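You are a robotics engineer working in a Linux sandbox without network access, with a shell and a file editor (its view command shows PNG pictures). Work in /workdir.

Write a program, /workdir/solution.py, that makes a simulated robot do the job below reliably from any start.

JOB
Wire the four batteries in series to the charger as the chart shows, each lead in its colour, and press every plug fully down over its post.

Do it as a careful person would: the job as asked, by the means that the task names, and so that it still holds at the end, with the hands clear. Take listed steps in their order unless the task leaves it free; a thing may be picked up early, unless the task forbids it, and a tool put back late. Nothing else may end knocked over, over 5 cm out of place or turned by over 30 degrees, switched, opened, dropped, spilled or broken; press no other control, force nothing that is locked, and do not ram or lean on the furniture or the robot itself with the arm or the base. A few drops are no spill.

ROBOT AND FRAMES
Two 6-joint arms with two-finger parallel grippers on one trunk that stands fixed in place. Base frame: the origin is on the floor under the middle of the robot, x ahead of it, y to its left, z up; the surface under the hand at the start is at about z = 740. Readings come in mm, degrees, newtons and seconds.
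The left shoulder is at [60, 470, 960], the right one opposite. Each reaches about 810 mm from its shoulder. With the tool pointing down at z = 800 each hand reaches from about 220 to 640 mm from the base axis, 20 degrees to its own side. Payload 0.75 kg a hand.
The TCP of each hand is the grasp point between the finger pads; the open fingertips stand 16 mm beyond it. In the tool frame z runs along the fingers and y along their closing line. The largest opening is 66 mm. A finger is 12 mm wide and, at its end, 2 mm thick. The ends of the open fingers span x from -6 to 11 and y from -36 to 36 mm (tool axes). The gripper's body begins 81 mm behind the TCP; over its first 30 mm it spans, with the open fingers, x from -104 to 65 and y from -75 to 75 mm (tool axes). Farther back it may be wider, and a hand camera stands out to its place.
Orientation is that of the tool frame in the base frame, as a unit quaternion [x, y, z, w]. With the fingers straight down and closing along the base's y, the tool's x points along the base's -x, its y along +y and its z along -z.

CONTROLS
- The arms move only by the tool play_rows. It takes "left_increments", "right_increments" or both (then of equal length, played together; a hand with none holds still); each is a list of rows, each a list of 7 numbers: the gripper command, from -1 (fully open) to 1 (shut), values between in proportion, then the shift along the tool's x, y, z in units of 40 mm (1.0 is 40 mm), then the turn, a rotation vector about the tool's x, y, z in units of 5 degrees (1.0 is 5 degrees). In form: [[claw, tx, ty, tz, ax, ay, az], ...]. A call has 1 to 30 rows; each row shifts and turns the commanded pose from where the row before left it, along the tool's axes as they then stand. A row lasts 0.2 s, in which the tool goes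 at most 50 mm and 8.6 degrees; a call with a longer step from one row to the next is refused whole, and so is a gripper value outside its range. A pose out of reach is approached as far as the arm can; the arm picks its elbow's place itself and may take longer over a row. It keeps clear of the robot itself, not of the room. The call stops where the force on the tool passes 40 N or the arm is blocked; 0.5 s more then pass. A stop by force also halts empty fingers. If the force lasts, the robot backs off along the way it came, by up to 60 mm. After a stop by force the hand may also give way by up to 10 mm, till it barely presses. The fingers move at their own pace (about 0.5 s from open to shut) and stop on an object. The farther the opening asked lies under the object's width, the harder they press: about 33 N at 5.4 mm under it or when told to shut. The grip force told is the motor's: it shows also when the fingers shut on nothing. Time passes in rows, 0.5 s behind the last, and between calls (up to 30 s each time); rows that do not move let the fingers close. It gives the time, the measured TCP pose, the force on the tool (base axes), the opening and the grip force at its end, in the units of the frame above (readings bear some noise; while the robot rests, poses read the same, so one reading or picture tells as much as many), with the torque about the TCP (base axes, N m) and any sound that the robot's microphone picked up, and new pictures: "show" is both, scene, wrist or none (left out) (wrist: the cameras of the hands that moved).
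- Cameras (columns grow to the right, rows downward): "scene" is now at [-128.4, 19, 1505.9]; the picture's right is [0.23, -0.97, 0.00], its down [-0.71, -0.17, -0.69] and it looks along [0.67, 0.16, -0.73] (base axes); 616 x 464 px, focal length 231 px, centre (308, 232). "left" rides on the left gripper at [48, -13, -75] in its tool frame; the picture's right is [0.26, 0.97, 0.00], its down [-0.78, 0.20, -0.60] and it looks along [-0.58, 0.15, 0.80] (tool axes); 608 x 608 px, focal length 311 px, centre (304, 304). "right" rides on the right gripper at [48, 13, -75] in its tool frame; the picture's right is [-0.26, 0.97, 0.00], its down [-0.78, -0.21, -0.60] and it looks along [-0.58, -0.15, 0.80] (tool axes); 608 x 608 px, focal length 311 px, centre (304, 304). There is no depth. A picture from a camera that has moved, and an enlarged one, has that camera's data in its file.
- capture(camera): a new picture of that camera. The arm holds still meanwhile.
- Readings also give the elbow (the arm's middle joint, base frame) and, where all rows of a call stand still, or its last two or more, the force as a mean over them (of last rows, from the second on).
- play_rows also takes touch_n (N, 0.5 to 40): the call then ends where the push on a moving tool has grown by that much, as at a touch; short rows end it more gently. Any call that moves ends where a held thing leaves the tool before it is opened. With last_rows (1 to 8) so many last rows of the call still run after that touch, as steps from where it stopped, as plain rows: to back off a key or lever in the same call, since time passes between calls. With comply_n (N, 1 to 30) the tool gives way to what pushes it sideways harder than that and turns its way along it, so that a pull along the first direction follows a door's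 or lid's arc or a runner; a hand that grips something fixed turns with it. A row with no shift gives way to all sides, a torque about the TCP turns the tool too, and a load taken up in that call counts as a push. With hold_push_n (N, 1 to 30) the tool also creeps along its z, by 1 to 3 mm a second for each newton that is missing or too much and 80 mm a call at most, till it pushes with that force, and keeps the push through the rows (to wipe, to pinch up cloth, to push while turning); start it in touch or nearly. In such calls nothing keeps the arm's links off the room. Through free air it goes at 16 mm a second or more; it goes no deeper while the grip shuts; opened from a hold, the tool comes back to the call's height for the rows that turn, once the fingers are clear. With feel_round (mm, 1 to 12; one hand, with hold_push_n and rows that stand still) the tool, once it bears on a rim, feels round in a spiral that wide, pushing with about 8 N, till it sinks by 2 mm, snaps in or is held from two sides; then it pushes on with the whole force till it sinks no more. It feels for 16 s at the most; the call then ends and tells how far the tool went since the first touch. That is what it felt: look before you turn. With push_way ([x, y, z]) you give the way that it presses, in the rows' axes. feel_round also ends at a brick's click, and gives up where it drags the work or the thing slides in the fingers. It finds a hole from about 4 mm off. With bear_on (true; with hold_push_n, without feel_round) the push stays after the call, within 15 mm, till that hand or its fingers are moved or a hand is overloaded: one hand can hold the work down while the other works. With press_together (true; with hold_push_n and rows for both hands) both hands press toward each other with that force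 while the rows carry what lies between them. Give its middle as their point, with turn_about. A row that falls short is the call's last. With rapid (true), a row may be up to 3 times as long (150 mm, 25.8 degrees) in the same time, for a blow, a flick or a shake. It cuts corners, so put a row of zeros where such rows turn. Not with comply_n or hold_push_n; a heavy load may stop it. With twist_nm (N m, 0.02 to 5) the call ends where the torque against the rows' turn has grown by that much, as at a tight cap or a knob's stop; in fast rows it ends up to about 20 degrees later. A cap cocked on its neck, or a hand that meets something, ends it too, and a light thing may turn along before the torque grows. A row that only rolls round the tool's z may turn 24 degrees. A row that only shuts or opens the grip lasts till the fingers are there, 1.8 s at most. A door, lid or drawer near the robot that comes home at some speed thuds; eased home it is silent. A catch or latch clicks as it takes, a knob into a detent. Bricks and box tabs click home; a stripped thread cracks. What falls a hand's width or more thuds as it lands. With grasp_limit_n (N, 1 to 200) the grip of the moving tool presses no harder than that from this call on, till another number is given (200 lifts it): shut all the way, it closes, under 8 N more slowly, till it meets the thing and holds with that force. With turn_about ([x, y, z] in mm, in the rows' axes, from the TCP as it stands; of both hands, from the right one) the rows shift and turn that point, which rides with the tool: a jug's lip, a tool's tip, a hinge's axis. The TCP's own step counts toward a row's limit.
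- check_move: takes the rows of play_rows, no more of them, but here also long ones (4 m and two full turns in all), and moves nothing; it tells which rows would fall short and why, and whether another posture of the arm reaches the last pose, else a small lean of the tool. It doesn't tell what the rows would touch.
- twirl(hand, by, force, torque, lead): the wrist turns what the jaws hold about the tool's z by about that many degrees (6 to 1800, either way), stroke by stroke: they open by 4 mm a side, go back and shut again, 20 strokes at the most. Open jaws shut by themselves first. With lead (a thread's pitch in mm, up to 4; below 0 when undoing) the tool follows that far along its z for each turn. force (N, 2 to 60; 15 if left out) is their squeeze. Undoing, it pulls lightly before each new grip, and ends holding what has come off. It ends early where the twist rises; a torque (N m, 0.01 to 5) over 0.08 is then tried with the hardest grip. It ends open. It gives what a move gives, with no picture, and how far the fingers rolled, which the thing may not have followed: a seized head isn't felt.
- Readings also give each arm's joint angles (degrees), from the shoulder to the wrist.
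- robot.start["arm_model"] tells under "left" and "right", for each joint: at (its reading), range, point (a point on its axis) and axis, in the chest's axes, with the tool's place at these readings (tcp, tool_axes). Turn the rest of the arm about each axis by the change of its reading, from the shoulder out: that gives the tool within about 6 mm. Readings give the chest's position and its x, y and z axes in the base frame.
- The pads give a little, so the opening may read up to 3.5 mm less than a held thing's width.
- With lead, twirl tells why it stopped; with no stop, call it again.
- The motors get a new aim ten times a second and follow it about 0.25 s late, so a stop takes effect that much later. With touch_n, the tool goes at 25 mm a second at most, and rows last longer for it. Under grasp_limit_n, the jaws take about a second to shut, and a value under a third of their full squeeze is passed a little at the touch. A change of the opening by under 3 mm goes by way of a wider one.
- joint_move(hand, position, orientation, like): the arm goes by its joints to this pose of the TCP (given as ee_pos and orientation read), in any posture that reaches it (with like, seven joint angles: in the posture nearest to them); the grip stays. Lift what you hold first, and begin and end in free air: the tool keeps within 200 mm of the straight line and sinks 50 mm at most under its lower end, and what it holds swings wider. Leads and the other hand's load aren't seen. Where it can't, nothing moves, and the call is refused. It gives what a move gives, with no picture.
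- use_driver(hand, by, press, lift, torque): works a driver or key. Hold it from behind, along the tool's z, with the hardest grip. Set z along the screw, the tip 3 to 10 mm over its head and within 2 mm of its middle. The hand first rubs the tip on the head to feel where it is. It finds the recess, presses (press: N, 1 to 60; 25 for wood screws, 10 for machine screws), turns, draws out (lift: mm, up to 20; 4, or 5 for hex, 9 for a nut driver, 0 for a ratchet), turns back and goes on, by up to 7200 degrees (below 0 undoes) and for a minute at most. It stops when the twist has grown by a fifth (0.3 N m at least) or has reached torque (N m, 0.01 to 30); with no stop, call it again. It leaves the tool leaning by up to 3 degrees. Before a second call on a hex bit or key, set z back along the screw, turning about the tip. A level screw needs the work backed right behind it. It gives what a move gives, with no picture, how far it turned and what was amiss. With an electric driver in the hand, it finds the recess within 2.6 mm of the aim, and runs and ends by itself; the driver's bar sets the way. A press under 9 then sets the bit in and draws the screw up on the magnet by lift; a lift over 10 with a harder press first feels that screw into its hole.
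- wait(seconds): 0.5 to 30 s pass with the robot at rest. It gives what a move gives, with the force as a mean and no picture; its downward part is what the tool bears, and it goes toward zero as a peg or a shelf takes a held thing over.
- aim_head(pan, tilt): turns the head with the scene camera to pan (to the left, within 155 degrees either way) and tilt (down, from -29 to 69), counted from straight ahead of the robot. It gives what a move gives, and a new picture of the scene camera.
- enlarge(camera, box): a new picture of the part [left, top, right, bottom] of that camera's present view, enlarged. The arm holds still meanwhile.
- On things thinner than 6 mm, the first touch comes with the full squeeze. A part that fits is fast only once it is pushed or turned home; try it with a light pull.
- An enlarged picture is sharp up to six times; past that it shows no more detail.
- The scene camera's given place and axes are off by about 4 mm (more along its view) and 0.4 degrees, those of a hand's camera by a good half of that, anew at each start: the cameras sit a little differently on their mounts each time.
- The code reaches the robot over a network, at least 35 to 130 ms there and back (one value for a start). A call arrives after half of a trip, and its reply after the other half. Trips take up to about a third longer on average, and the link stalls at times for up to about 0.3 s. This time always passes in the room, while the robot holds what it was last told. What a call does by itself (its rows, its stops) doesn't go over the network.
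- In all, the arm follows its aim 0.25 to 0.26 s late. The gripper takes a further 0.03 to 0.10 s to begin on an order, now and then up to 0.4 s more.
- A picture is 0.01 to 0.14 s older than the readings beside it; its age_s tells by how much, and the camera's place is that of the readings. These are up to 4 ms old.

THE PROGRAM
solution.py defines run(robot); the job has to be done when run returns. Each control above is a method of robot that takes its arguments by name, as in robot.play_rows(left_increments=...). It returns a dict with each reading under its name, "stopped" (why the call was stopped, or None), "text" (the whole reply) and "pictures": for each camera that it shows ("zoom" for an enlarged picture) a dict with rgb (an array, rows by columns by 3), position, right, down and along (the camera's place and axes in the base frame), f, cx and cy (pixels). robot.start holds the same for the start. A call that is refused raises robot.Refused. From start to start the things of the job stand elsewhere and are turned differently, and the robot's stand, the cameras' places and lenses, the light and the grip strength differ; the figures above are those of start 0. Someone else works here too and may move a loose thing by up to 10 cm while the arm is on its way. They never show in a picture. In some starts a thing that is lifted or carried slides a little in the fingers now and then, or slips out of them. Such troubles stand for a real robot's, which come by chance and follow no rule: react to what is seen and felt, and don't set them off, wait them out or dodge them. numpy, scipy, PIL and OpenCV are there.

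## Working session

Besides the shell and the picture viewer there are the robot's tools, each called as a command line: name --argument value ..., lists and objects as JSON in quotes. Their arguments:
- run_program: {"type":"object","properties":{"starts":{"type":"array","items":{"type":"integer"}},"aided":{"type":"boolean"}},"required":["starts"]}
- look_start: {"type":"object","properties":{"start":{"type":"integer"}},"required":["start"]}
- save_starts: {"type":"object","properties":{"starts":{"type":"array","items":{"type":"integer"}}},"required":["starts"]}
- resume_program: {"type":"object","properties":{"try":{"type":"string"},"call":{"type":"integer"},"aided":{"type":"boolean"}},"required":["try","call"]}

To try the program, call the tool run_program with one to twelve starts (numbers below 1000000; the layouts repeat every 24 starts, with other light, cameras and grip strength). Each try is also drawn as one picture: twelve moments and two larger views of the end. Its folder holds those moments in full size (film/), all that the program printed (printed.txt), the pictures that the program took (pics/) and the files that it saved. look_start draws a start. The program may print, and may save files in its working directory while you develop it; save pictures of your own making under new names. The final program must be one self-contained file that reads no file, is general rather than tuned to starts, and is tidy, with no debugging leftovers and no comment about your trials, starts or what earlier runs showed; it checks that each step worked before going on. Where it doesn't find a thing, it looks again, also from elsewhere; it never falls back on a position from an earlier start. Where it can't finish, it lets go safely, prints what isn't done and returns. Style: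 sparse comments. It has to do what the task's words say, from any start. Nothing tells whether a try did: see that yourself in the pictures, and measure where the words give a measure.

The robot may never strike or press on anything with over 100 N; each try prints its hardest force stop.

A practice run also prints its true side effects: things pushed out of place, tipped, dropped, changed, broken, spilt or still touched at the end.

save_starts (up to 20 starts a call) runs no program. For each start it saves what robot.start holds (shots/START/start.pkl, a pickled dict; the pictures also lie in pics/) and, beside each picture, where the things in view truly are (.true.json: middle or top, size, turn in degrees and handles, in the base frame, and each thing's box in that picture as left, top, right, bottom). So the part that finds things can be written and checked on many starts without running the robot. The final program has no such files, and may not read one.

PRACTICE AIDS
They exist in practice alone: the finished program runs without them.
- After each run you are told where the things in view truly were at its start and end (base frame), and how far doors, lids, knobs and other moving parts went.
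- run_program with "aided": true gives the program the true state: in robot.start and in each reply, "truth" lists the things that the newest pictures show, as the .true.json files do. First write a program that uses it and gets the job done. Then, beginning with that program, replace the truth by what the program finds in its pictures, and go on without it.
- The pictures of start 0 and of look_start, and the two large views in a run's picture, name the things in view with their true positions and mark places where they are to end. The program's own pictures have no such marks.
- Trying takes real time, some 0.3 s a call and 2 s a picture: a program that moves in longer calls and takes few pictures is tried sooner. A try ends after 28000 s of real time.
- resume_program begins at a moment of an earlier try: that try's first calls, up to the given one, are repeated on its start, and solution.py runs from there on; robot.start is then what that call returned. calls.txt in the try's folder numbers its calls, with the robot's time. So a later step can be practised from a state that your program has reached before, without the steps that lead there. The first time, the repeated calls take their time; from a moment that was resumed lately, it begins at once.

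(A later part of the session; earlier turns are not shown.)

```bash
cd /workdir; cat arm.py kin.py model.py
```

```text
OPEN, OPEN_CLAW, NARROW_CLAW = 46.0, -0.4, -0.05


class Retry(Exception):
    """A step did not work out: let go, look again and plan anew."""


def hovering(hands, height):
    """Hand poses drawn back, half upward and half along the fingers."""
    moved = hands.copy()
    moved[..., :3, 3] += height * unit(UP - hands[..., :3, 2])
    return moved


def straight(start, goals, step):
    path = [start]
    for goal in goals:
        shift, turn = gap(path[-1], goal)
        n = int(max(shift / step, turn / 6.5)) + 1
        path += [between(path[-1], goal, (i + 1) / n) for i in range(n)]


class Arm:
    """One arm. Goals are poses of its fingers in the world as the head camera sees it."""

    def __init__(self, robot, side):
        self.robot, self.side, self.reply = robot, side, robot.start
        chest = frame(np.array(self.reply['chest axes']).T, self.reply['chest position'])
        self.chain = Chain(self.reply['arm_model'][side], chest)
        outward = 1 if side == 'left' else -1
        self.rest = frame(ori(), (380, 560 * outward, 1010))
        self.lookout = frame(ori(), (310, 200 * outward, 1010))
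        self.command = self.reading
        self.claw, self.lost = -1.0, False
        # Offsets of the six joints, of the arm's foot and of the hand's camera; learnt from seeing the rack.
        self.error, self.doubt = np.zeros(12), np.diag([1, 0.4, 0.5, 3.5, 1, 1.5, 5, 5, 3, 1.5, 1.5, 1.5]) ** 2
        self.learnt_at = None
        self.local = np.eye(4)  # what the last look adds to that
        self.tips = frame(p=(2.8, 0, 0.9))  # the fingers as the hand's camera sees them, in the tool's frame
        self.camera = inv(self.reading) @ View(self.reply['pictures'][side]).T
        # How far each joint trails its command when falling and when rising; learnt on the way.
        self.lag = np.array([[-0.15, -1.3, -0.35, -0.3, -0.4, -0.1], [0.15, 0.4, 0.5, 0.3, 0.2, 0.1]])
        self.free_lag = None  # the same before a cable began to pull
        self.push = 0.0  # the downward force that the command is set for
        self.held = None  # the pose of a plug in the fingers
        self.trail = []  # the way that it has been carried
        self.find_fingers(self.reply['pictures'][side])
        self.first_view = self.view(self.reply['pictures'][side])

    @property
    def reading(self):
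        return frame(Rot.from_quat(self.reply[self.side + '_orientation']).as_matrix(), self.reply[self.side + '_ee_pos'])

    @property
    def hand(self):
        return self.true(self.reading) @ self.tips

    @property
    def width(self):
        return self.reply[self.side + '_width']

    @property
    def force(self):
        return np.array(self.reply[self.side + '_ft_force'])

    def modelled(self, q, error):
        return frame(p=error[6:9]) @ self.chain.forward(q + error[:6]) @ frame(p=error[9:])

    def true(self, reading):
        return self.local @ self.modelled(self.chain.solve(reading), self.error)

    def flange(self, hands):
        return frame(p=-self.error[6:9]) @ inv(self.local) @ hands @ inv(frame(p=self.error[9:]) @ self.tips)

    def joints(self, hands):
        return self.chain.solve(self.flange(hands)) - self.error[:6]

    def margin(self, hands):
        return self.chain.margin(self.flange(hands), self.error[:6])

    def learn(self, reading, seen):
        """Take in where the tool truly was at a reading, unless that is beyond belief."""
        def miss(error):
            T = self.modelled(q, error)
            return np.append(seen[:3, 3] - T[:3, 3], Rot.from_matrix(seen[:3, :3] @ T[:3, :3].T).as_rotvec(degrees=True))

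        q = self.chain.solve(reading)
        off = miss(self.error)
        H = np.column_stack([off - miss(self.error + d) for d in np.eye(12)])
        surprise = np.linalg.inv(H @ self.doubt @ H.T + np.diag([2, 2, 2, 0.6, 0.6, 0.6]) ** 2)
        log('   CAL', self.side, q.round(), off, '%.0f' % (off @ surprise @ off), self.error)
        if off @ surprise @ off > 120:
            return False
        if self.learnt_at is None or abs(q - self.learnt_at).max() > 8:
            gain = self.doubt @ H.T @ surprise
            self.error, self.doubt, self.learnt_at = self.error + gain @ off, self.doubt - gain @ H @ self.doubt, q
        self.local = seen @ inv(self.modelled(q, self.error))
        return True

    def shift(self, d):
        self.local = shifted(self.local, d)

    def winding(self, hands):
        """How far the hand is turned about the vertical, whole turns of the joints counted."""
        q = self.joints(hands)
        rough = q[..., 0] - q[..., 5]
        return rough + wrap(heading(hands[..., :3, 1]) - 90 - rough)

    def play(self, poses, look=False):
        rows, last = [], self.command
        for T in poses:
            shift, turn = gap(last, T)
            n = int(max(shift / 45, turn / 8)) + 1
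            for S in [between(last, T, (i + 1) / n) for i in range(n)]:
                D = inv(last) @ S
                row = [self.claw, *D[:3, 3] / 40, *Rot.from_matrix(D[:3, :3]).as_rotvec(degrees=True) / 5]
                rows.append([float(x) for x in row])
                last = S
        self.command = last
        for i in range(0, len(rows), 30):
            extra = {'show': 'wrist'} if look and i + 30 >= len(rows) else {}
            self.reply = self.robot.play_rows(**{self.side + '_increments': rows[i:i + 30]}, **extra)
            if self.reply['stopped'] or 'out of reach' in self.reply['text']:
                self.command, self.push, self.lost = self.reading, 0.0, True
                raise Retry(f"the {self.side} arm stopped: {self.reply['stopped'] or 'out of reach'}")
        if self.held is not None and self.width < 12:
            raise Retry('the plug slipped out of the fingers')

    def can_follow(self, path):
        margins = self.margin(path)
        if margins.min() < 0: log('   margin', margins.min(), self.joints(path)[margins.argmin()].round(), '%d/%d' % (margins.argmin(), len(path)))
        return margins.min() > min(margins[0], 0) - 2.5 and abs(np.diff(self.joints(path), axis=0)).max() < 90

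    def move(self, *goals, step=20.0, push=0.0, look=False):
        """Straight lines through the goals, with each joint led by as much as friction and push hold it back."""
        path = straight(self.hand, goals, step)
        if not self.can_follow(path):
            raise Retry(f'the {self.side} arm cannot go that way')
        joints = self.joints(path)
        small = len(goals) == 1 and gap(path[0], path[-1])[0] < 8
        mark = joints[0]
        give = self.chain.give(joints[-1])
        lead = self.chain.solve(self.command) - mark - give * self.push
        poses, run = [], np.zeros(6)
        for q, force in zip(joints[1:], np.linspace(self.push, push, len(joints))[1:]):
            d = q - mark
            want = np.where(d > 0, self.lag[1], self.lag[0])
            if small and not (push or self.push):
                want = np.where(d > 0, np.maximum(want, lead), np.minimum(want, lead))
            lead = lead + (want - lead) * ramp(abs(d), 0.03, 0.15)
            run = np.where(abs(d) > 0.1, np.where(d * run > 0, run + d, d), run)
            mark = np.where(abs(d) > 0.1, q, mark)
            poses.append(self.chain.forward(q + lead + give * force))
        if self.held is not None:
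            self.trail += goals
        pushed, self.push = push or self.push, push
        self.play(poses + poses[-1:], look)
        if pushed or self.lost:
            return
        now = self.chain.solve(self.reading)
        for j in np.nonzero((abs(run) > 2) | (abs(run) > 0.3) & ((now - joints[0]) * run > 0.1))[0]:
            way = int(run[j] > 0)
            self.lag[way, j] += 0.5 * np.clip(q[j] + lead[j] - now[j] - self.lag[way, j], -1, 1)
        if gap(self.hand, path[-1])[0] > 12: log('   TRAILS', self.hand[:3, 3] - path[-1][:3, 3], self.force)

    def sink(self, R, point, target, forces, enough=-np.inf):
        """Bring a point of the hand straight down to a target, pushing with each force in turn."""
        for force in forces:
            height = apply(self.hand, point)[2] - target[2]
            if height < enough:
                break
            force = min(force, self.push + 0.7 * max(36 - norm(self.force), 0))  # short of the robot's force stop
            self.move(frame(R, target + UP * max(height - 3, 0) - R @ point), step=2, push=force)
            log('   sink', force, apply(self.hand, point) - target, self.force)

    def resume(self):
        """After a stop the robot aims at a pose that is not known: give it a known one."""
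        if self.lost:
            T = self.reading
            self.reply = self.robot.joint_move(hand=self.side, position=T[:3, 3].tolist(),
                                               orientation=Rot.from_matrix(T[:3, :3]).as_quat().tolist(),
                                               like=self.reply[self.side + '_joint angles'])
            self.command, self.lost = T, False

    def sweep(self, start, goal, track=None):
        """Poses along a track from start to goal, with the wrist turning evenly so that it meets no limit."""
        def posed(q):
            return self.local @ self.modelled(q, self.error) @ self.tips

        q0, q1 = self.joints(start), self.joints(goal)
        n = int(max(abs(q1 - q0).max() / 6, gap(start, goal)[0] / 35)) + 2
        free, stiff = [0, 1, 2, 4], np.diag([0.05, 0.05, 0.3, 0.6])
        poses = []
        for t in np.arange(1, n) / n:
            target = track(t) if track else between(start, goal, t)[:3, 3]
            even = q0 + (q1 - q0) * t
            q = even.copy()
            for _ in range(3):
                here = posed(q)[:3, 3]
                J = np.column_stack([posed(q + d)[:3, 3] - here for d in np.eye(6)[free]])
                q[free] += np.linalg.solve(J.T @ J + stiff, J.T @ (target - here) - stiff @ (q - even)[free])
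                q[[2, 4]] = np.clip(q[[2, 4]], np.minimum(even[[2, 4]], (28, 22)), np.maximum(even[[2, 4]], (150, 117)))
            poses.append(self.within_reach(posed(q)))
        return poses + [goal]

    def within_reach(self, T):
        """T, drawn toward the shoulder or away from the trunk as far as need be."""
        if self.margin(T) > 1:
            return T
        ways = unit([(self.chain.shoulder - T[:3, 3]) * [1, 1, 0], UP, (1, 0, 0)])
        tries = np.array([shifted(T, way * d) for d in range(0, 200, 8) for way in ways])
        return tries[np.argmax(self.margin(tries) > 1)]

    def travel(self, goal, look=False):
        """Up, across above everything on the bench, and down to the goal."""
        shift, turn = gap(self.hand, goal)
        if shift < 45 and turn < 25:
            return self.move(goal, look=look)
        self.local = np.eye(4)
        start, end = (self.within_reach(shifted(T, UP * max(TABLE + 215 - T[2, 3], 0))) for T in (self.hand, goal))
        self.move(start, *self.sweep(start, end), goal, goal, step=40, look=look)

    def park(self):
        if gap(self.hand, self.rest)[0] > 50:
            self.travel(self.rest)

    def grip(self, claw, look=False):
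        self.claw = claw
        self.play([self.command] * 4, look)

    def let_go(self, claw=OPEN_CLAW):
        self.held = None
        if self.free_lag is not None:
            self.lag, self.free_lag = self.free_lag, None
        if self.push:
            self.move(self.hand)
        self.grip(claw)

    def put_back(self):
        """Take a held plug back by the way it came."""
        if self.held is not None and self.width > 12:
            trail, self.held = self.trail, None
            self.move(shifted(self.hand, UP * 25), *(T for T in trail[::-1] if T[2, 3] > TABLE + SEAT + 25), *trail[1::-1])

    def withdraw(self):
        if gap(self.hand, self.rest)[0] > 50:
            self.let_go()
            self.move(self.within_reach(hovering(self.hand, 40)), step=10)

    def view(self, picture):
        view = View(picture)
        view.reading = self.reading
        view.T = self.true(self.reading) @ self.camera
        shapes = fingers(self.width) + fingers(self.width, np.vstack([FINGER[4:], FINGER_ROOT]))
        view.hidden = view.mask(*(apply(self.hand, P) for P in shapes), grow=2)
        return view

    def look(self):
        """The hand camera's view, from the last move if that took a picture."""
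        if self.side not in (self.reply.get('pictures') or ()):
            self.play([self.command], look=True)
        return self.view(self.reply['pictures'][self.side])

    def find_fingers(self, picture):
        view = View(picture)
        view.T = self.camera
        parts = [(P, 'black', None) for P in fingers(self.width)]
        (tips,), score = fit([view], parts, [self.tips], (3, 0.2), (12, 8, 5, 3, 2), view.eye,
                             [align(view, parts, self.tips, 35)])
        log('   tips', self.side, tips[:3, 3], score)
        if score[0, 0] > 0.3 * score[0, 1]:
            self.tips = tips

    def find_rack(self, view, rack, span, pivot=(0, 0, TOP)):
        """Correct the arm's idea of the world by where the rack is seen."""
        start = align(view, RACK, rack, span) if span else rack
        (seen,), score = fit([view], RACK, [rack], (10, 2.5), (14, 10, 8, 5, 3, 2, 2), pivot, [start])
        log('   rack', self.side, apply(seen, pivot) - apply(rack, pivot), Rot.from_matrix(seen[:3, :3] @ rack[:3, :3].T).as_rotvec(degrees=True), score)
        if score[0, 0] < min(60, 25 + 0.25 * score[0, 1]) or not self.learn(view.reading, rack @ inv(seen) @ view.T @ inv(self.camera)):
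            return False
        view.T = rack @ inv(seen) @ view.T
        return True


# ---------------------------------------------------------------- the arms

STIFFNESS = np.array([1.3, 4.1, 4.1, 0.65, 1.5, 0.5])  # N m for a degree
TRUNK = (149, 811)  # x and z of the trunk's upper front edge, which the robot keeps these spheres away from
HAND_BALLS = np.array([[x, y * side, z, r] for side in (1, -1) for x, y, z, r in
                       ((0, 35, -11, 50), (0, 27, -80, 78), (-100, 17, -113, 38), (0, 0, -171, 69))])


class Chain:
    """Waist, shoulder, elbow and a ball wrist; angles in degrees."""

    def __init__(self, model, chest):
        points = np.array(model['point'], float)
        self.shoulder = apply(chest, points[1])
        self.upper = norm(points[3] - points[1])
        self.fore = norm(points[5] - points[3])
        self.hand = norm(np.array(model['tcp']) - points[5])

    def forward(self, q):
        upper = Rot.from_euler('ZY', q[:2], degrees=True).as_matrix()
        fore = Rot.from_euler('ZY', [q[0], q[1] + q[2]], degrees=True).as_matrix()
        R = fore @ Rot.from_euler('ZYZ', q[3:], degrees=True).as_matrix()
        return frame(R, self.shoulder + self.upper * upper[:, 2] + self.fore * fore[:, 2] + self.hand * R[:, 2])

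    def solve(self, T):
        w = T[..., :3, 3] - self.hand * T[..., :3, 2] - self.shoulder
        waist = np.arctan2(w[..., 1], w[..., 0])
        d = norm(w)
        elbow = np.arccos(np.clip((d * d - self.upper ** 2 - self.fore ** 2) / (2 * self.upper * self.fore), -1, 1))
        shoulder = np.arccos(w[..., 2] / d) - np.arctan2(self.fore * np.sin(elbow), self.upper + self.fore * np.cos(elbow))
        back = Rot.from_euler('ZY', np.stack([waist, shoulder + elbow], -1).reshape(-1, 2)).inv().as_matrix()
        M = back.reshape(T[..., :3, :3].shape) @ T[..., :3, :3]
        return np.degrees(np.stack([waist, shoulder, elbow, np.arctan2(M[..., 1, 2], M[..., 0, 2]),
                                    np.arccos(np.clip(M[..., 2, 2], -1, 1)), np.arctan2(M[..., 2, 1], -M[..., 2, 0])], -1))

    def give(self, q):
        """Degrees that each joint yields for a newton that the fingertips press down with."""
        heights = np.array([apply(self.forward(q + d), (0, 0, 12))[2] for d in np.eye(7, 6) * 0.1])
        return (heights[6] - heights[:6]) / np.radians(100) / STIFFNESS

    def margin(self, T, offsets):
        """Degrees left to the nearest joint limit, or the like for a stretched arm or a hand near the trunk."""
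        q = self.solve(T) - offsets
        spare = self.upper + self.fore - norm(T[..., :3, 3] - self.hand * T[..., :3, 2] - self.shoulder)
        left = np.minimum(q - [-110, -60, 4, -120, 14, -171], [110, 80, 155, 120, 122, 171] - q)
        left = np.maximum(left, left / [1, 1, 1, 12, 3, 1])  # two of these limits only keep off the straight wrist
        balls = HAND_BALLS[:, :3] @ np.swapaxes(T[..., ::2, :3], -1, -2) + T[..., None, ::2, 3]
        clear = (norm(np.maximum(balls - TRUNK, 0)) - HAND_BALLS[:, 3]).min(-1)
        return np.minimum(np.minimum(left.min(-1), (spare - 8) / 2.5), (clear - 14) / 2)


# ---------------------------------------------------------------- the things

TABLE = 740.0
EDGE = 280.0  # x of the table's front edge
TOP = 93.0  # battery lids above the table
SEAT = TOP + 17  # middle of a plug that is home
SPAN = 220.0  # a stretched lead, from plug to plug

# The rack's frame: origin on the table under its middle, x to the rear, y to the left.
BATTERIES = (142.5, 47.5, -47.5, -142.5)
POSTS = {'charger +': (0.0, 235.0), 'charger -': (0.0, -235.0),
         **{f'{n} {sign}': (x, y) for n, y in enumerate(BATTERIES, 1) for sign, x in (('-', -42.0), ('+', 42.0))}}

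# The chart, from right to left so that no lead arches over a post still to be used; nearer post first.
CHART = [('black', 'charger -', '4 -'), ('yellow', '3 -', '4 +'), ('yellow', '2 -', '3 +'),
         ('yellow', '1 -', '2 +'), ('red', 'charger +', '1 +')]

# Boxes round the batteries, their bar, the charger's posts, the charger, the tray, the plate and the table.
BLOCKS = np.array([[-56, 56, -177, 177, 0, TOP], [-10, 10, -205, 205, 0, TOP + 5], [-23, 23, 214, 256, 0, TOP],
                   [-23, 23, -256, -214, 0, TOP], [110, 260, -125, 125, 0, 85], [-66, 66, -190, 190, 0, 19],
                   [-72, 72, -276, 276, 0, 4], [-900, 900, -900, 900, -90, 0]])


def rack_parts():
    """Convex parts of the rack, each with its colour and the colour around it."""
    post = lathe([(4.96, 2), (4.96, 13.9), (4.35, 15.3), (2.9, 15.95)], 24)
    collar = lathe([(12.4, 0), (12.4, 1.95)])
    marks = (box(-40.5, -35.8, -28.4, -18.8, 0, 0), box(37.8, 48, -24.9, -22.5, 0, 0),
             box(41.7, 44.1, -28.9, -18.6, 0, 0), box(-55.4, -55.4, -17.1, 17.1, -62.4, -27.9),
             box(-9.2, 8.4, -34, 34, 2.9, 3.6))
    parts = [(post + [x, y, TOP], 'grey', None) for x, y in POSTS.values()]
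    for y in BATTERIES:
        lid = np.array([0, y, TOP])
        parts += [(collar + lid + [-42, 0, 0], 'black', 'green'), (collar + lid + [42, 0, 0], 'red', 'green'),
                  (bevelled(55.5, 34.35, -25, 0, 1.8) + lid, 'green', None)]
        parts += [(mark + lid, 'grey', 'green') for mark in marks]
    for colour, y in (('red', 235), ('black', -235)):
        parts.append((bevelled(22.2, 20.1, 4, TOP - 0.3, 4) + [0, y, 0], colour, None))
    return parts + [(box(-22.5, -22.5, -244, -226, TOP - 30.1, TOP - 21.5), 'grey', 'black')]


RACK = rack_parts()

# A plug's frame: origin in its middle, z to its top, x along the boot where the cable leaves it.
PLUG = lathe([(10.4, -15), (11, -14.2), (11, 13.2), (10.5, 14.5), (9.2, 15)])
BOOT = lathe([(4.7, 9), (3.0, 20.5)], 16)[:, [2, 0, 1]] - [0, 0, 3]

FINGER = np.array([[x, y, 15.67] for x in (-4.8, 5.16) for y in (0.05, 1.64)]
                  + [[x, y, -32] for x in (-21.19, 15.28) for y in (4.41, 20.81)])
FINGER_ROOT = np.array([[x, y, z] for x, z in ((-28, -50), (22, -48), (20, -62), (-20, -62)) for y in (5.5, 32)])


def fingers(width, shape=FINGER):
    return [(shape + [0, width / 2, 0]) * [1, side, 1] for side in (1, -1)]


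def plug_parts(colour):
    return [(PLUG, colour, None), (BOOT, colour, None)]


def resting_height(plug):
    return TABLE + 15 * abs(plug[2, 2]) + 11 * norm(plug[:2, 2])
```

```bash
cd /workdir; cat vis.py see.py
```

```text
from contextlib import suppress
from itertools import combinations, product

import cv2
import numpy as np
from scipy.spatial.transform import Rotation as Rot

# ---------------------------------------------------------------- geometry (mm, degrees, 4x4 poses)

UP = np.array([0.0, 0.0, 1.0])


def norm(v):
    return np.sqrt(np.einsum('...i,...i', v, v))


def unit(v):
    v = np.asarray(v, float)
    return v / (norm(v)[..., None] + 1e-12)


def ramp(x, lo, hi):
    return np.clip((x - lo) / (hi - lo), 0, 1)


def wrap(a):
    return (a + 180) % 360 - 180


def heading(v):
    return np.degrees(np.arctan2(v[..., 1], v[..., 0]))


def toward(azimuth):
    return turned(azimuth)[:3, 0]


def angle(a, b):
    return np.degrees(np.arccos(np.clip(unit(a) @ unit(b), -1, 1)))


def frame(R=np.eye(3), p=(0, 0, 0)):
    T = np.eye(4)
    T[:3, :3], T[:3, 3] = R, p
    return T


def turned(azimuth, p=(0, 0, 0), back=0.0):
    return frame(Rot.from_euler('ZY', [azimuth, -back], degrees=True).as_matrix(), p)


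def ori(azimuth=0.0, tilt=0.0):
    """The tool pointing down, its tip swung by tilt toward azimuth."""
    return Rot.from_euler('ZY', [azimuth, 180 - tilt], degrees=True).as_matrix()


def swing(a, b):
    return Rot.from_rotvec(unit(np.cross(a, b)) * angle(a, b), degrees=True).as_matrix()


def inv(T):
    return frame(T[:3, :3].T, -T[:3, :3].T @ T[:3, 3])


def apply(T, P):
    return np.asarray(P, float) @ T[:3, :3].T + T[:3, 3]


def shifted(T, d):
    return frame(T[:3, :3], T[:3, 3] + d)


def between(A, B, t):
    turn = Rot.from_matrix(A[:3, :3].T @ B[:3, :3]).as_rotvec()
    return frame(A[:3, :3] @ Rot.from_rotvec(turn * t).as_matrix(), A[:3, 3] + (B[:3, 3] - A[:3, 3]) * t)


def gap(A, B):
    return norm(A[:3, 3] - B[:3, 3]), np.degrees(Rot.from_matrix(A[:3, :3].T @ B[:3, :3]).magnitude())


def lathe(profile, n=36):
    around = np.arange(n) * 2 * np.pi / n
    return np.array([[r * np.cos(a), r * np.sin(a), z] for r, z in profile for a in around])


def box(x0, x1, y0, y1, z0, z1):
    return np.array([[x, y, z] for x in (x0, x1) for y in (y0, y1) for z in (z0, z1)], float)


def bevelled(a, b, z0, z1, c):
    return np.vstack([box(c - a, a - c, c - b, b - c, z0, z1), box(-a, a, c - b, b - c, z0 + c, z1 - c),
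                      box(c - a, a - c, -b, b, z0 + c, z1 - c)])


def lattice(x0, x1, y0, y1, z0, z1, step=26):
    axes = [np.linspace(a, b, int(np.ceil((b - a) / step)) + 1) for a, b in ((x0, x1), (y0, y1), (z0, z1))]
    return np.stack(np.meshgrid(*axes), -1).reshape(-1, 3)


# ---------------------------------------------------------------- fitting shapes to pictures

class View:
    """A white-balanced picture with its camera."""

    def __init__(self, pic):
        R = Rot.from_matrix(np.column_stack([pic['right'], pic['down'], pic['along']])).as_matrix()
        self.T = frame(R, pic['position'])
        self.f = float(pic['f'])
        self.c = np.array([pic['cx'], pic['cy']], float) - 0.5
        rgb = np.asarray(pic['rgb'])[:, :, :3].astype(np.float32)
        self.h, self.w = rgb.shape[:2]
        px = rgb[::4, ::4].reshape(-1, 3)
        hi, lo = px.max(1), px.min(1)
        pale = px[(hi - lo < 0.38 * hi) & (hi > 0.55 * np.percentile(hi, 90))]
        grey = np.median(pale, 0) if len(pale) > 50 else np.full(3, 150.0)
        self.rgb = rgb / grey.astype(np.float32)
        self.hidden = np.zeros((self.h, self.w), np.uint8)
        r, g, b = cv2.split(cv2.GaussianBlur(self.rgb, (0, 0), 0.7))
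        hi = np.maximum(np.maximum(r, g), b)
        level = hi + 0.08
        sat = (hi - np.minimum(np.minimum(r, g), b)) / level
        self.map = {
            'green': ramp((g - np.maximum(r, b)) / level, 0.10, 0.30),
            'red': ramp((r - np.maximum(g, b)) / level, 0.32, 0.50),
            'yellow': ramp((np.minimum(r, g) - b) / level, 0.22, 0.42) * ramp((r - g) / level, -0.15, -0.05),
            'black': ramp(hi, 0.50, 0.32) * ramp(sat, 0.38, 0.22),
            'grey': ramp(hi, 0.36, 0.52) * ramp(sat, 0.42, 0.22)}

    @property
    def eye(self):
        return self.T[:3, 3]

    def project(self, P):
        Q = (P - self.eye) @ self.T[:3, :3]
        return Q[..., :2] / np.maximum(Q[..., 2:], 1.0) * self.f + self.c

    def scale(self, p):
        return self.f / max((p - self.eye) @ self.T[:3, 2], 1.0)

    def ray(self, uv):
        d = (np.asarray(uv, float) - self.c) / self.f
        return unit(np.concatenate([d, np.ones_like(d[..., :1])], -1) @ self.T[:3, :3].T)

    def on_plane(self, uv, z):
        d = self.ray(uv)
        return self.eye + d * (z - self.eye[2]) / d[..., 2:]

    def mask(self, *bodies, grow=0):
        mask = np.zeros_like(self.hidden)
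        for P in bodies:
            P = P[(P - self.eye) @ self.T[:3, 2] > 4]
            if len(P) > 2:
                hull = cv2.convexHull(np.clip(self.project(P) * 4, -2e4, 2e4).astype(np.int32))
                cv2.fillConvexPoly(mask, hull, 1, shift=2)
                if grow:
                    cv2.polylines(mask, [hull], True, 1, 2 * grow, shift=2)
        return mask


def sample(img, uv):
    uv = uv.astype(np.float32)
    return cv2.remap(img, uv[..., 0], uv[..., 1], cv2.INTER_LINEAR, borderMode=cv2.BORDER_REPLICATE)


def outline(view, P, spacing=3.0):
    """Points on the silhouette of the convex body P, and their outward normals in the picture."""
    if ((P - view.eye) @ view.T[:3, 2]).min() < 15:
        return np.zeros((0, 3)), np.zeros((0, 2))
    uv = view.project(P)
    this = cv2.convexHull(uv.astype(np.float32), returnPoints=False)[:, 0]
    following = np.roll(this, -1)
    edge = uv[following] - uv[this]
    length = norm(edge) + 1e-9
    ends = np.cumsum(length)
    n = int(np.clip(ends[-1] / spacing, 8, 300))
    s = (np.arange(n) + 0.5) * ends[-1] / n
    k = np.searchsorted(ends, s)
    t = (1 - (ends[k] - s) / length[k])[:, None]
    points = P[this[k]] * (1 - t) + P[following[k]] * t
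    normals = unit(edge[k][:, ::-1] * [1, -1])
    return points, normals * np.sign(np.sum(normals * (view.project(points) - uv[this].mean(0)), 1))[:, None]


def find_edges(view, uv, normals, inside, outside, reach):
    """Offset along each normal to the nearest step out of the inside colour, and its strength."""
    steps = np.arange(-reach - 4, reach + 5)
    grid = uv[:, None] + steps[None, :, None] * normals[:, None]

    def fall(colour):
        m = sample(view.map[colour], grid)
        return (m[:, 1:-7] + m[:, 2:-6] + m[:, 3:-5] - m[:, 5:-3] - m[:, 6:-2] - m[:, 7:-1]) / 3

    score = np.minimum(fall(inside), -fall(outside)) if outside else fall(inside)
    blocked = sample(view.hidden, grid)
    score *= (blocked[:, 1:-7] == 0) & (blocked[:, 7:-1] == 0)
    offsets = steps[4:-4]
    best = np.argmax(score * (1 - 0.4 * (offsets / (reach + 1)) ** 2), 1)
    at = uv + offsets[best][:, None] * normals
    fine = np.arange(-3, 3.01, 0.5)
    profile = sample(view.rgb, at[:, None] + fine[None, :, None] * normals[:, None])
    slope = np.einsum('nkc,nc->nk', np.diff(profile, axis=1), profile[:, -1] - profile[:, 0])
    slope = np.maximum(slope, 0) ** 2 + 1e-12
    shift = slope @ (fine[:-1] + 0.25) / slope.sum(1)
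    return offsets[best] + shift, ramp(score[np.arange(len(uv)), best], 0.3, 0.6)


def match(view, parts, T, pivot, reach, joined):
    """Edge offsets along the model's outline, their weights, and how they change with its pose."""
    found = [np.zeros((0, 8))]
    bodies = [apply(T, part[0]) for part in parts]
    for body, (_, inside, outside) in zip(bodies, parts):
        points, normals = outline(view, body)
        uv = view.project(points)
        keep = (uv > 4).all(1) & (uv < [view.w - 5, view.h - 5]).all(1)
        if keep.any():
            keep &= sample(view.hidden, uv[None])[0] == 0
        for other in bodies if joined else ():
            if other is not body:
                hull = cv2.convexHull(view.project(other).astype(np.float32))
                keep &= np.array([cv2.pointPolygonTest(hull, tuple(p), True) < -1.5 for p in uv], bool)
        if keep.any():
            points, normals = points[keep], normals[keep]
            offset, weight = find_edges(view, uv[keep], normals, inside, outside, reach)
            q = (points - view.eye) @ view.T[:3, :3]
            push = np.column_stack([normals, -np.sum(normals * q[:, :2], 1) / q[:, 2]]) * view.f / q[:, 2:]
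            push = push @ view.T[:3, :3].T
            found.append(np.column_stack([push, np.cross(points - pivot, push), offset, weight]))
    found = np.vstack(found)
    return found[:, :6], found[:, 6], found[:, 7]


def fit(views, parts, poses, slack, reaches, pivot=(0, 0, 0), starts=None, joined=False):
    """Move a model till its outline lies on the edges in the pictures.

    It has one orientation, but a place of its own in each view. slack is how far (mm, degrees) it may
    be from the given poses. Returns the new poses and, for each view, the points matched and looked for.
    """
    n = len(views)
    now = list(starts or poses)
    prior = np.diag(np.append(np.full(3 * n, slack[0]), np.radians(np.ones(3) * slack[1])) ** -2.0)
    for reach in reaches:
        centres = [apply(T, pivot) for T in now]
        terms = [match(view, parts, T, c, reach, joined) for view, T, c in zip(views, now, centres)]
        J = np.vstack([np.hstack([np.kron(np.eye(n)[i], t[0][:, :3]), t[0][:, 3:]]) for i, t in enumerate(terms)])
        offset, weight = (np.concatenate([t[k] for t in terms]) for k in (1, 2))
        drift = np.concatenate([c - apply(T, pivot) for c, T in zip(centres, poses)]
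                               + [Rot.from_matrix(now[0][:3, :3] @ poses[0][:3, :3].T).as_rotvec()])
        step = np.zeros(3 * n + 3)
        for width in reach / np.arange(1, 5):
            trust = weight / (1 + ((offset - J @ step) / max(width, 0.6)) ** 2) ** 2
            step = np.linalg.solve(J.T @ (J * trust[:, None]) + prior, J.T @ (trust * offset) - prior @ drift)
        R = Rot.from_rotvec(step[-3:]).as_matrix()
        now = [frame(R, c + d - R @ c) @ T for T, c, d in zip(now, centres, step.reshape(-1, 3))]
    hits = np.split(weight * np.exp(-(offset - J @ step) ** 2), np.cumsum([len(t[1]) for t in terms])[:-1])
    return now, np.array([[h.sum(), len(h)] for h in hits])


def align(view, parts, T, span):
    """Turn T about the camera to where, within span pixels, its edges match best."""
    size, pad = 2 * span + 1, 2 * span + 8
    soft = {name: np.pad(cv2.GaussianBlur(view.map[name], (0, 0), 1.5) * (view.hidden == 0), pad)
            for name in {name for part in parts for name in part[1:] if name}}

    def window(name, p):
        x, y = np.round(p).astype(int) + pad - span
        return soft[name][y:y + size, x:x + size]

    score, spots = np.zeros((size, size), np.float32), []
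    for P, inside, outside in parts:
        points, normals = outline(view, apply(T, P), 5)
        for p, n in zip(view.project(points), 3 * normals):
            if -span < p[0] < view.w + span and -span < p[1] < view.h + span:
                score += window(inside, p - n) * (window(outside, p + n) if outside else 1 - window(inside, p + n))
                spots.append(p)
    if not spots:
        return T
    k = np.arange(-span, span + 1) / span
    score *= 1 - 0.15 * (k[:, None] ** 2 + k[None] ** 2)
    y, x = np.unravel_index(score.argmax(), score.shape)
    middle = np.median(spots, 0)
    R = swing(view.ray(middle), view.ray(middle + [x - span, y - span]))
    return frame(R, view.eye - R @ view.eye) @ T


# ---------------------------------------------------------------- finding the rack, plugs and leads

def find_rack(view):
    """The rack's pose in a view of the whole bench, or None."""
    v, u = np.nonzero(view.map['green'] > 0.5)
    P = view.on_plane(np.column_stack([u, v]), TABLE + TOP)
    P = P[(P[:, 0] < 700) & (abs(P[:, 1]) < 400)]
    if len(P) < 500:
        return None
    near = P[P[:, 0] < np.percentile(P[:, 0], 60)]
    T = turned(-np.degrees(np.arctan(np.polyfit(near[:, 1], near[:, 0], 1)[0])),
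               (np.median(P[:, 0]) + 25, np.mean(np.percentile(near[:, 1], (2, 98))), TABLE))
    T = align(view, RACK, T, 45)
    (T,), score = fit([view], RACK, [T], (20, 3), (14, 10, 8, 5, 3, 2, 2), (0, 0, TOP))
    return T if score[0, 0] > 0.2 * score[0, 1] else None


def blobs(view, colour, radius, allowed):
    """Middles of the patches of a colour that are as thick as a plug, whose radius is given in pixels."""
    mask = ((view.map[colour] > 0.5) & (view.hidden == 0)).astype(np.uint8)
    _, labels, stats, _ = cv2.connectedComponentsWithStats(1 - mask, connectivity=4)
    mask |= (stats[:, cv2.CC_STAT_AREA] < 1.2 * radius ** 2)[labels]
    depth = cv2.distanceTransform(mask, cv2.DIST_L2, 5)
    weight = cv2.GaussianBlur(depth, (0, 0), 0.4 * radius) * (depth > 0.62 * radius) * allowed
    spots = []
    while weight.max() > 0 and len(spots) < 16:
        v, u = np.unravel_index(weight.argmax(), weight.shape)
        if depth[v, u] < 1.7 * radius:
            spots.append(np.array([u, v], float))
        cv2.circle(weight, (int(u), int(v)), int(1.6 * depth[v, u]) + 1, 0, -1)
    return spots


def cylinder(eye, rays, radius, lo, hi):
    """Distance along rays to a cylinder round the z axis (infinite where they miss), and its normals there."""
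    a, b = np.sum(rays[..., :2] ** 2, -1) + 1e-9, np.sum(eye[..., :2] * rays[..., :2], -1)
    half = np.sqrt(np.maximum(b * b - a * (np.sum(eye[..., :2] ** 2, -1) - radius ** 2), 0)) / a
    ends = [(z - eye[..., 2]) / (rays[..., 2] + 1e-9) for z in (lo, hi)]
    side, end = -b / a - half, np.minimum(*ends)
    t = np.maximum(side, end)
    normals = np.where((side > end)[..., None], (eye + t[..., None] * rays) * [1, 1, 0] / radius, -np.sign(rays) * UP)
    return np.where(t < np.minimum(side + 2 * half, np.maximum(*ends)), t, np.inf), normals


def mismatch(view, colour, poses):
    """How badly each pose explains the plug's patch of colour and the shading in it; 1 is not at all."""
    middle = poses[0, :3, 3]
    grid = np.mgrid[-26:26.1:1.3, -26:26.1:1.3].reshape(2, -1).T
    uv = view.project(middle) + grid[norm(grid) < 26] * view.scale(middle)
    uv = uv[sample(view.hidden, uv[None])[0] == 0]
    inside = sample(view.map[colour], uv[None])[0] if len(uv) else np.zeros(0)
    if (inside > 0.5).sum() < 30:
        return np.ones(len(poses))
    light = np.log(sample(view.rgb, uv[None])[0].max(1) + 0.03)
    inner = sample(cv2.erode(view.map[colour], np.ones((3, 3))), uv[None])[0] > 0.5
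    R = poses[:, :3, :3]
    eye, rays = (view.eye - poses[:, None, :3, 3]) @ R, view.ray(uv) @ R
    t, normals = cylinder(eye, rays, 11, -15, 15)
    P = eye + np.minimum(t, 1e4)[..., None] * rays
    r = norm(P[..., :2])
    hole, rim = (P[..., 2] < -14.9) & (r < 5.5), (abs(P[..., 2]) > 13) & (r > 9)
    rim |= (P[..., 2] < -14.9) & (abs(r - 6.5) < 1)
    for radius, lo, hi in ((4.3, 9, 15), (3.4, 15, 20.5), (2.5, 20.5, 28)):
        s, n = cylinder((eye + 3 * UP)[..., [1, 2, 0]], rays[..., [1, 2, 0]], radius, lo, hi)
        normals = np.where((s < t)[..., None], n[..., [2, 0, 1]], normals)
        hole, rim, t = hole & (s >= t), rim & (s >= t), np.minimum(s, t)
    hit = np.isfinite(t)
    # Brightness goes with the way a surface faces, and falls toward the table.
    n = normals @ np.swapaxes(R, 1, 2)
    h = np.where(hit, view.eye[2] + np.minimum(t, 1e4) * view.ray(uv)[:, 2] - middle[2], 0)[..., None] / 15
    X = np.concatenate([n, n * n, n * np.roll(n, 1, -1), h, h * h], -1)
    spread = np.mean(abs(light - np.median(light[inside > 0.5]))[inside > 0.5]) + 0.02
    weight = hit * inner * ~hole * ~rim
    for _ in range(2):
        W = np.swapaxes(X * weight[..., None], 1, 2)
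        off = light - (X @ np.linalg.solve(W @ X + 0.05 * np.eye(11), (W @ light)[..., None]))[..., 0]
        weight = weight / (1 + (off / spread) ** 2)
    shade = np.where(hole, ramp(off, -0.2, 0), 1 - np.exp(-(1.6 * off / spread) ** 2))
    shade = np.where(inner & ~rim, shade, 0.25)
    return np.where(hit, 1 - inside * (1 - shade), inside).sum(1) / inside.sum()


def fit_plug(views, centres, colour, anchor=None):
    """Poses of a plug that may lie any way up near the given centres, and the share of its outline seen.

    anchor is where the other end of its lead is held, if it is.
    """
    def refined(parts, R, near, reaches, slack=40):
        poses, score = fit(views, parts, [frame(R, p) for p in centres], (8, slack), reaches,
                           starts=[frame(R, T[:3, 3]) for T in near], joined=True)
        return np.mean(score[:, 0] / (score[:, 1] + 6)), poses

    def doubt(poses, turns):
        turn = poses[0] @ turns
        cost = np.mean([mismatch(view, colour, T @ turns) for view, T in zip(views, poses)], 0)
        cost += 0.3 * ramp(turn[:, 2, 0], -0.35, -0.6) + 0.1 * ramp(turn[:, 2, 2], -0.3, -0.7)
        if anchor is not None:
            cost += 0.1 * ramp(turn[:, :3, 0] @ unit(anchor - centres[0]), 0.3, -0.3)
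        return cost - 0.02 * (turn[:, 2, 2] > 0.98) - 0.02 * (abs(turn[:, 2, 2]) < 0.05)

    parts = plug_parts(colour)
    reach = int(np.clip(4 * views[-1].scale(centres[-1]), 5, 14))
    leans = [(0, 0)] + [(a, 45) for a in range(0, 360, 60)] + [(a, 90) for a in range(0, 180, 45)]
    bodies = [refined(parts[:1], turned(a, back=b)[:3, :3], [frame(p=p) for p in centres], (reach, reach // 2, 3, 2))
              for a, b in leans]
    bodies.sort(key=lambda body: -body[0])
    # The outline is nearly the same whichever end is nearer.
    (share, best), ray = bodies[0], unit(centres[-1] - views[-1].eye)
    bodies.insert(1, refined(parts[:1], swing(UP, best[0][:3, 2] - 2 * ray * (ray @ best[0][:3, 2])), best, (3, 2)))
    distinct = []
    for _, poses in (body for body in bodies if body[0] > 0.7 * share or body is bodies[0]):
        if all(abs(poses[0][:3, 2] @ other[0][:3, 2]) < 0.96 for other in distinct):
            distinct.append(poses)
    turns = np.array([turned(0, back=flip) @ turned(a) for flip in (0, 180) for a in range(0, 360, 10)])
    results = []
    for poses in distinct[:3]:
        slack = 40
        if abs(poses[0][2, 2]) < 0.35:
            slack = 0.5
            poses = refined(parts[:1], swing(UP, poses[0][:3, 2] * [1, 1, 0]), poses, (3, 2), slack)[1]
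        cost = doubt(poses, turns)
        for k in cost.reshape(2, -1).argmin(1) + [0, len(turns) // 2]:
            share, found = refined(parts, (poses[0] @ turns[k])[:3, :3], poses, (4, 3, 2, 2), slack)
            results.append((doubt(found, turns[:1])[0] - 0.3 * share, found, share))
            if DEBUG > 1: print('      %.3f %.2f %.3f' % (results[-1][0] + 0.3 * share, share, results[-1][0]), desc(found[0]))
    return min(results, key=lambda result: result[0])[1:]


def arch(A, B):
    """A smooth curve of the cable's length from plug A to plug B."""
    a, b = apply(A, (21, 0, -3)), apply(B, (21, 0, -3))
    t = np.linspace(0, 1, 37)[:, None]
    curves = [(1 - t) ** 3 * a + 3 * t * (1 - t) ** 2 * (a + k * A[:3, 0]) + 3 * t * t * (1 - t) * (b + k * B[:3, 0])
              + t ** 3 * b for k in range(30, 170, 10)]
    return min(curves, key=lambda P: abs(norm(np.diff(P, axis=0)).sum() - (SPAN - 42)))


def trace(view, colour, A, B):
    """The best way for a cable from plug A to plug B through the picture, and the share of it in colour."""
    curve = arch(A, B)
    uv = view.project(curve)
    normals = unit(np.gradient(uv, axis=0))[:, ::-1] * [1, -1]
    aside = np.arange(-40, 41) * view.scale(curve[0])
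    grid = uv[:, None] + aside[None, :, None] * normals[:, None]
    seen = sample(cv2.GaussianBlur(view.map[colour], (0, 0), 1.0), grid)
    jump = np.subtract.outer(np.arange(81), np.arange(81))
    total, back = -0.1 * (np.arange(81) - 40.0) ** 2, []
    for row in seen[1:]:
        options = total[None] - 0.012 * jump ** 2
        back.append(options.argmax(1))
        total = options.max(1) + row
    path = [np.argmax(total - 0.1 * (np.arange(81) - 40.0) ** 2)]
    for came in back[::-1]:
        path.insert(0, came[path[0]])
    rows = np.arange(len(uv))
    way = grid[rows, path]
    length = norm(np.diff(view.on_plane(way, curve[:, 2:]), axis=0)).sum()
    steps = np.diff(curve, axis=0)
    bend = np.max(norm(np.diff(unit(steps), axis=0)) / norm(steps[1:]))
    return way, seen[rows, path].mean() - ramp(abs(length - (SPAN - 42)), 25, 100) - 0.4 * ramp(bend, 0.08, 0.3)


class Plug:
    def __init__(self, colour, pose, post=None):
        self.colour, self.pose, self.post = colour, pose, post
        self.firm = False  # seen to be fully down on its post
        self.presses = 0
        self.proud = None  # how high it then seemed to stand to the head camera
        self.mate = None  # the plug at the cable's other end
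        self.link = 0.0  # how plainly that cable is seen
        self.lead = None  # a token that it has shared with its mate so far
        self.way = self.cable = None  # the cable in the picture and on the table
        self.sights = []  # views of the plug, each with where its middle is in it

    @property
    def at(self):
        return self.pose[:3, 3]

    @property
    def anchor(self):
        """Where the other end of its lead is, if that is on a post."""
        return self.mate.at if self.mate and self.mate.post else None

    def balls(self):
        """Spheres (x, y, z, radius) that fill the plug and its boot."""
        spheres = ((0, 0, 4, 15), (0, 0, -4, 15), (19, 0, -3, 4), (29, 0, -3, 3))
        return [np.append(apply(self.pose, s[:3]), s[3]) for s in spheres]


def standing_proud(view, plug):
    """How far above its seat a plug on a post stands, or None if the post is bare."""
    core = view.mask(apply(plug.pose, lathe([(4, -12), (4, 8)]))) > 0
    if view.map[plug.colour][core].mean() < 0.55 and view.map['grey'][core].mean() > 0.25:
        return None
    reach = int(np.clip(4 * view.scale(plug.at), 4, 14))
    (seen,), score = fit([view], plug_parts(plug.colour), [plug.pose], (4, 2), (reach, reach // 2, 3, 2, 2), joined=True)
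    ray = unit(plug.at - view.eye)
    across = UP - 0.94 * ray[2] * ray
    log('   proud', plug.post, '%.1f' % (across @ (seen[:3, 3] - plug.at) / across[2]), seen[:3, 3] - plug.at, score[0], 'core %.2f' % view.map[plug.colour][core].mean())
    return across @ (seen[:3, 3] - plug.at) / across[2]


def on_post(view, plug):
    """The pose of a plug that was put on a post, from close by, or None if it is not there."""
    parts = plug_parts(plug.colour)
    if plug.colour != 'yellow':
        view.hidden |= view.mask(apply(plug.pose, lathe([(12.4, -17), (12.4, -15)])), grow=2)
    starts = [plug.pose, shifted(plug.pose, 5 * UP)]
    starts += [shifted(plug.pose, 7 * UP) @ turned(a, back=15) @ turned(-a) @ frame(p=2 * UP) for a in range(0, 360, 90)]
    fits = [fit([view], parts, [T], (3, 10), (10, 6, 4, 3, 2, 2), (0, 0, -12), joined=True) for T in starts]
    (seen,), ((hits, n),) = max(fits, key=lambda found: found[1][0] @ [1, -0.3] - 0.3 * angle(found[0][0][:3, 2], UP))
    if hits < 0.4 * n:
        seen = plug.pose
    core = view.mask(apply(seen, lathe([(5, -10), (5, 10)]))) > view.hidden
    log('   posted', plug.post, seen[:3, 3] - plug.at, 'lean', seen[:2, 2] * 57.3, '%.0f/%.0f' % (hits, n), 'core %.2f' % (view.map[plug.colour][core].sum() / (core.sum() + 1)))
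    return seen if core.any() and view.map[plug.colour][core].mean() > 0.6 else None


def loose_plugs(view, rack, colour, most):
    """The plugs of a colour that lie on the table."""
    P = view.on_plane(np.dstack(np.meshgrid(np.arange(view.w), np.arange(view.h))), TABLE + 15)
    allowed = (P[..., 0] > 255) & (P[..., 0] < rack[0, 3] + 90) & (abs(P[..., 1]) < 620)
    view.hidden |= view.mask(*(apply(rack, box(*block)) for block in BLOCKS[:5]), grow=2)
    found = []
    for spot in blobs(view, colour, 11 * view.scale(np.median(P[allowed > view.hidden], 0)), allowed):
        (pose,), share = fit_plug([view], [view.on_plane(spot, TABLE + 15)], colour)
        pose[:3, 3] = view.on_plane(view.project(pose[:3, 3]), resting_height(pose))
        found.append((share, Plug(colour, pose)))
        found[-1][1].sights = [(view, pose[:3, 3].copy())]
    plugs = []
    for share, plug in sorted(found, key=lambda f: -f[0]):
        if share > 0.35 and all(norm(plug.at - other.at) > 17 for other in plugs):
            plugs.append(plug)
            plug.share = share  #dev
    return plugs[:most]


def pair_up(view, plugs):
    """Give each plug the mate that its cable leads to."""
    links = {(a, b): trace(view, a.colour, a.pose, b.pose) for a, b in combinations(plugs, 2)
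             if a.colour == b.colour and not (a.post and b.post) and norm(a.at - b.at) < SPAN + 20}

    def best(rest):
        if len(rest) < 2:
            return 0, []
        a, options = rest[0], [best(rest[1:])]
        for b in rest[1:]:
            if (a, b) in links:
                total, pairs = best([p for p in rest[1:] if p is not b])
                known = (0.3 if a.lead is b.lead else -0.3) if a.lead and b.lead else 0
                options.append((total + links[a, b][1] + known + 1.5, pairs + [(a, b)]))
        return max(options, key=lambda option: option[0])

    for a, b in best(plugs)[1]:
        a.mate, b.mate = b, a
        a.lead = b.lead = object()
        a.link = b.link = links[a, b][1]
        a.way, b.way = links[a, b][0], links[a, b][0][::-1]
        a.cable = b.cable = view.on_plane(a.way, TABLE + 5)


def lies_under(view, a, b):
    """Whether the lead of plug a passes under that of plug b."""
    def fine(way):
        return np.column_stack([np.interp(np.arange(0, len(way) - 1, 0.2), np.arange(len(way)), c) for c in way.T])

    mine, theirs = fine(a.way), fine(b.way)
    apart = norm(mine[:, None] - theirs[None])
    close = apart.min(1) < 2.0
    if not close.any():
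        return False
    i = np.nonzero(close)[0]
    j = apart[i].argmin(1)
    if a.colour == b.colour:
        # A cable is highest next to its plugs.
        return np.minimum(j, len(theirs) - j).min() < np.minimum(i, len(mine) - i).min()
    spots = (mine[i] + theirs[j])[None] / 2
    return sample(view.map[b.colour], spots).mean() > sample(view.map[a.colour], spots).mean()
```

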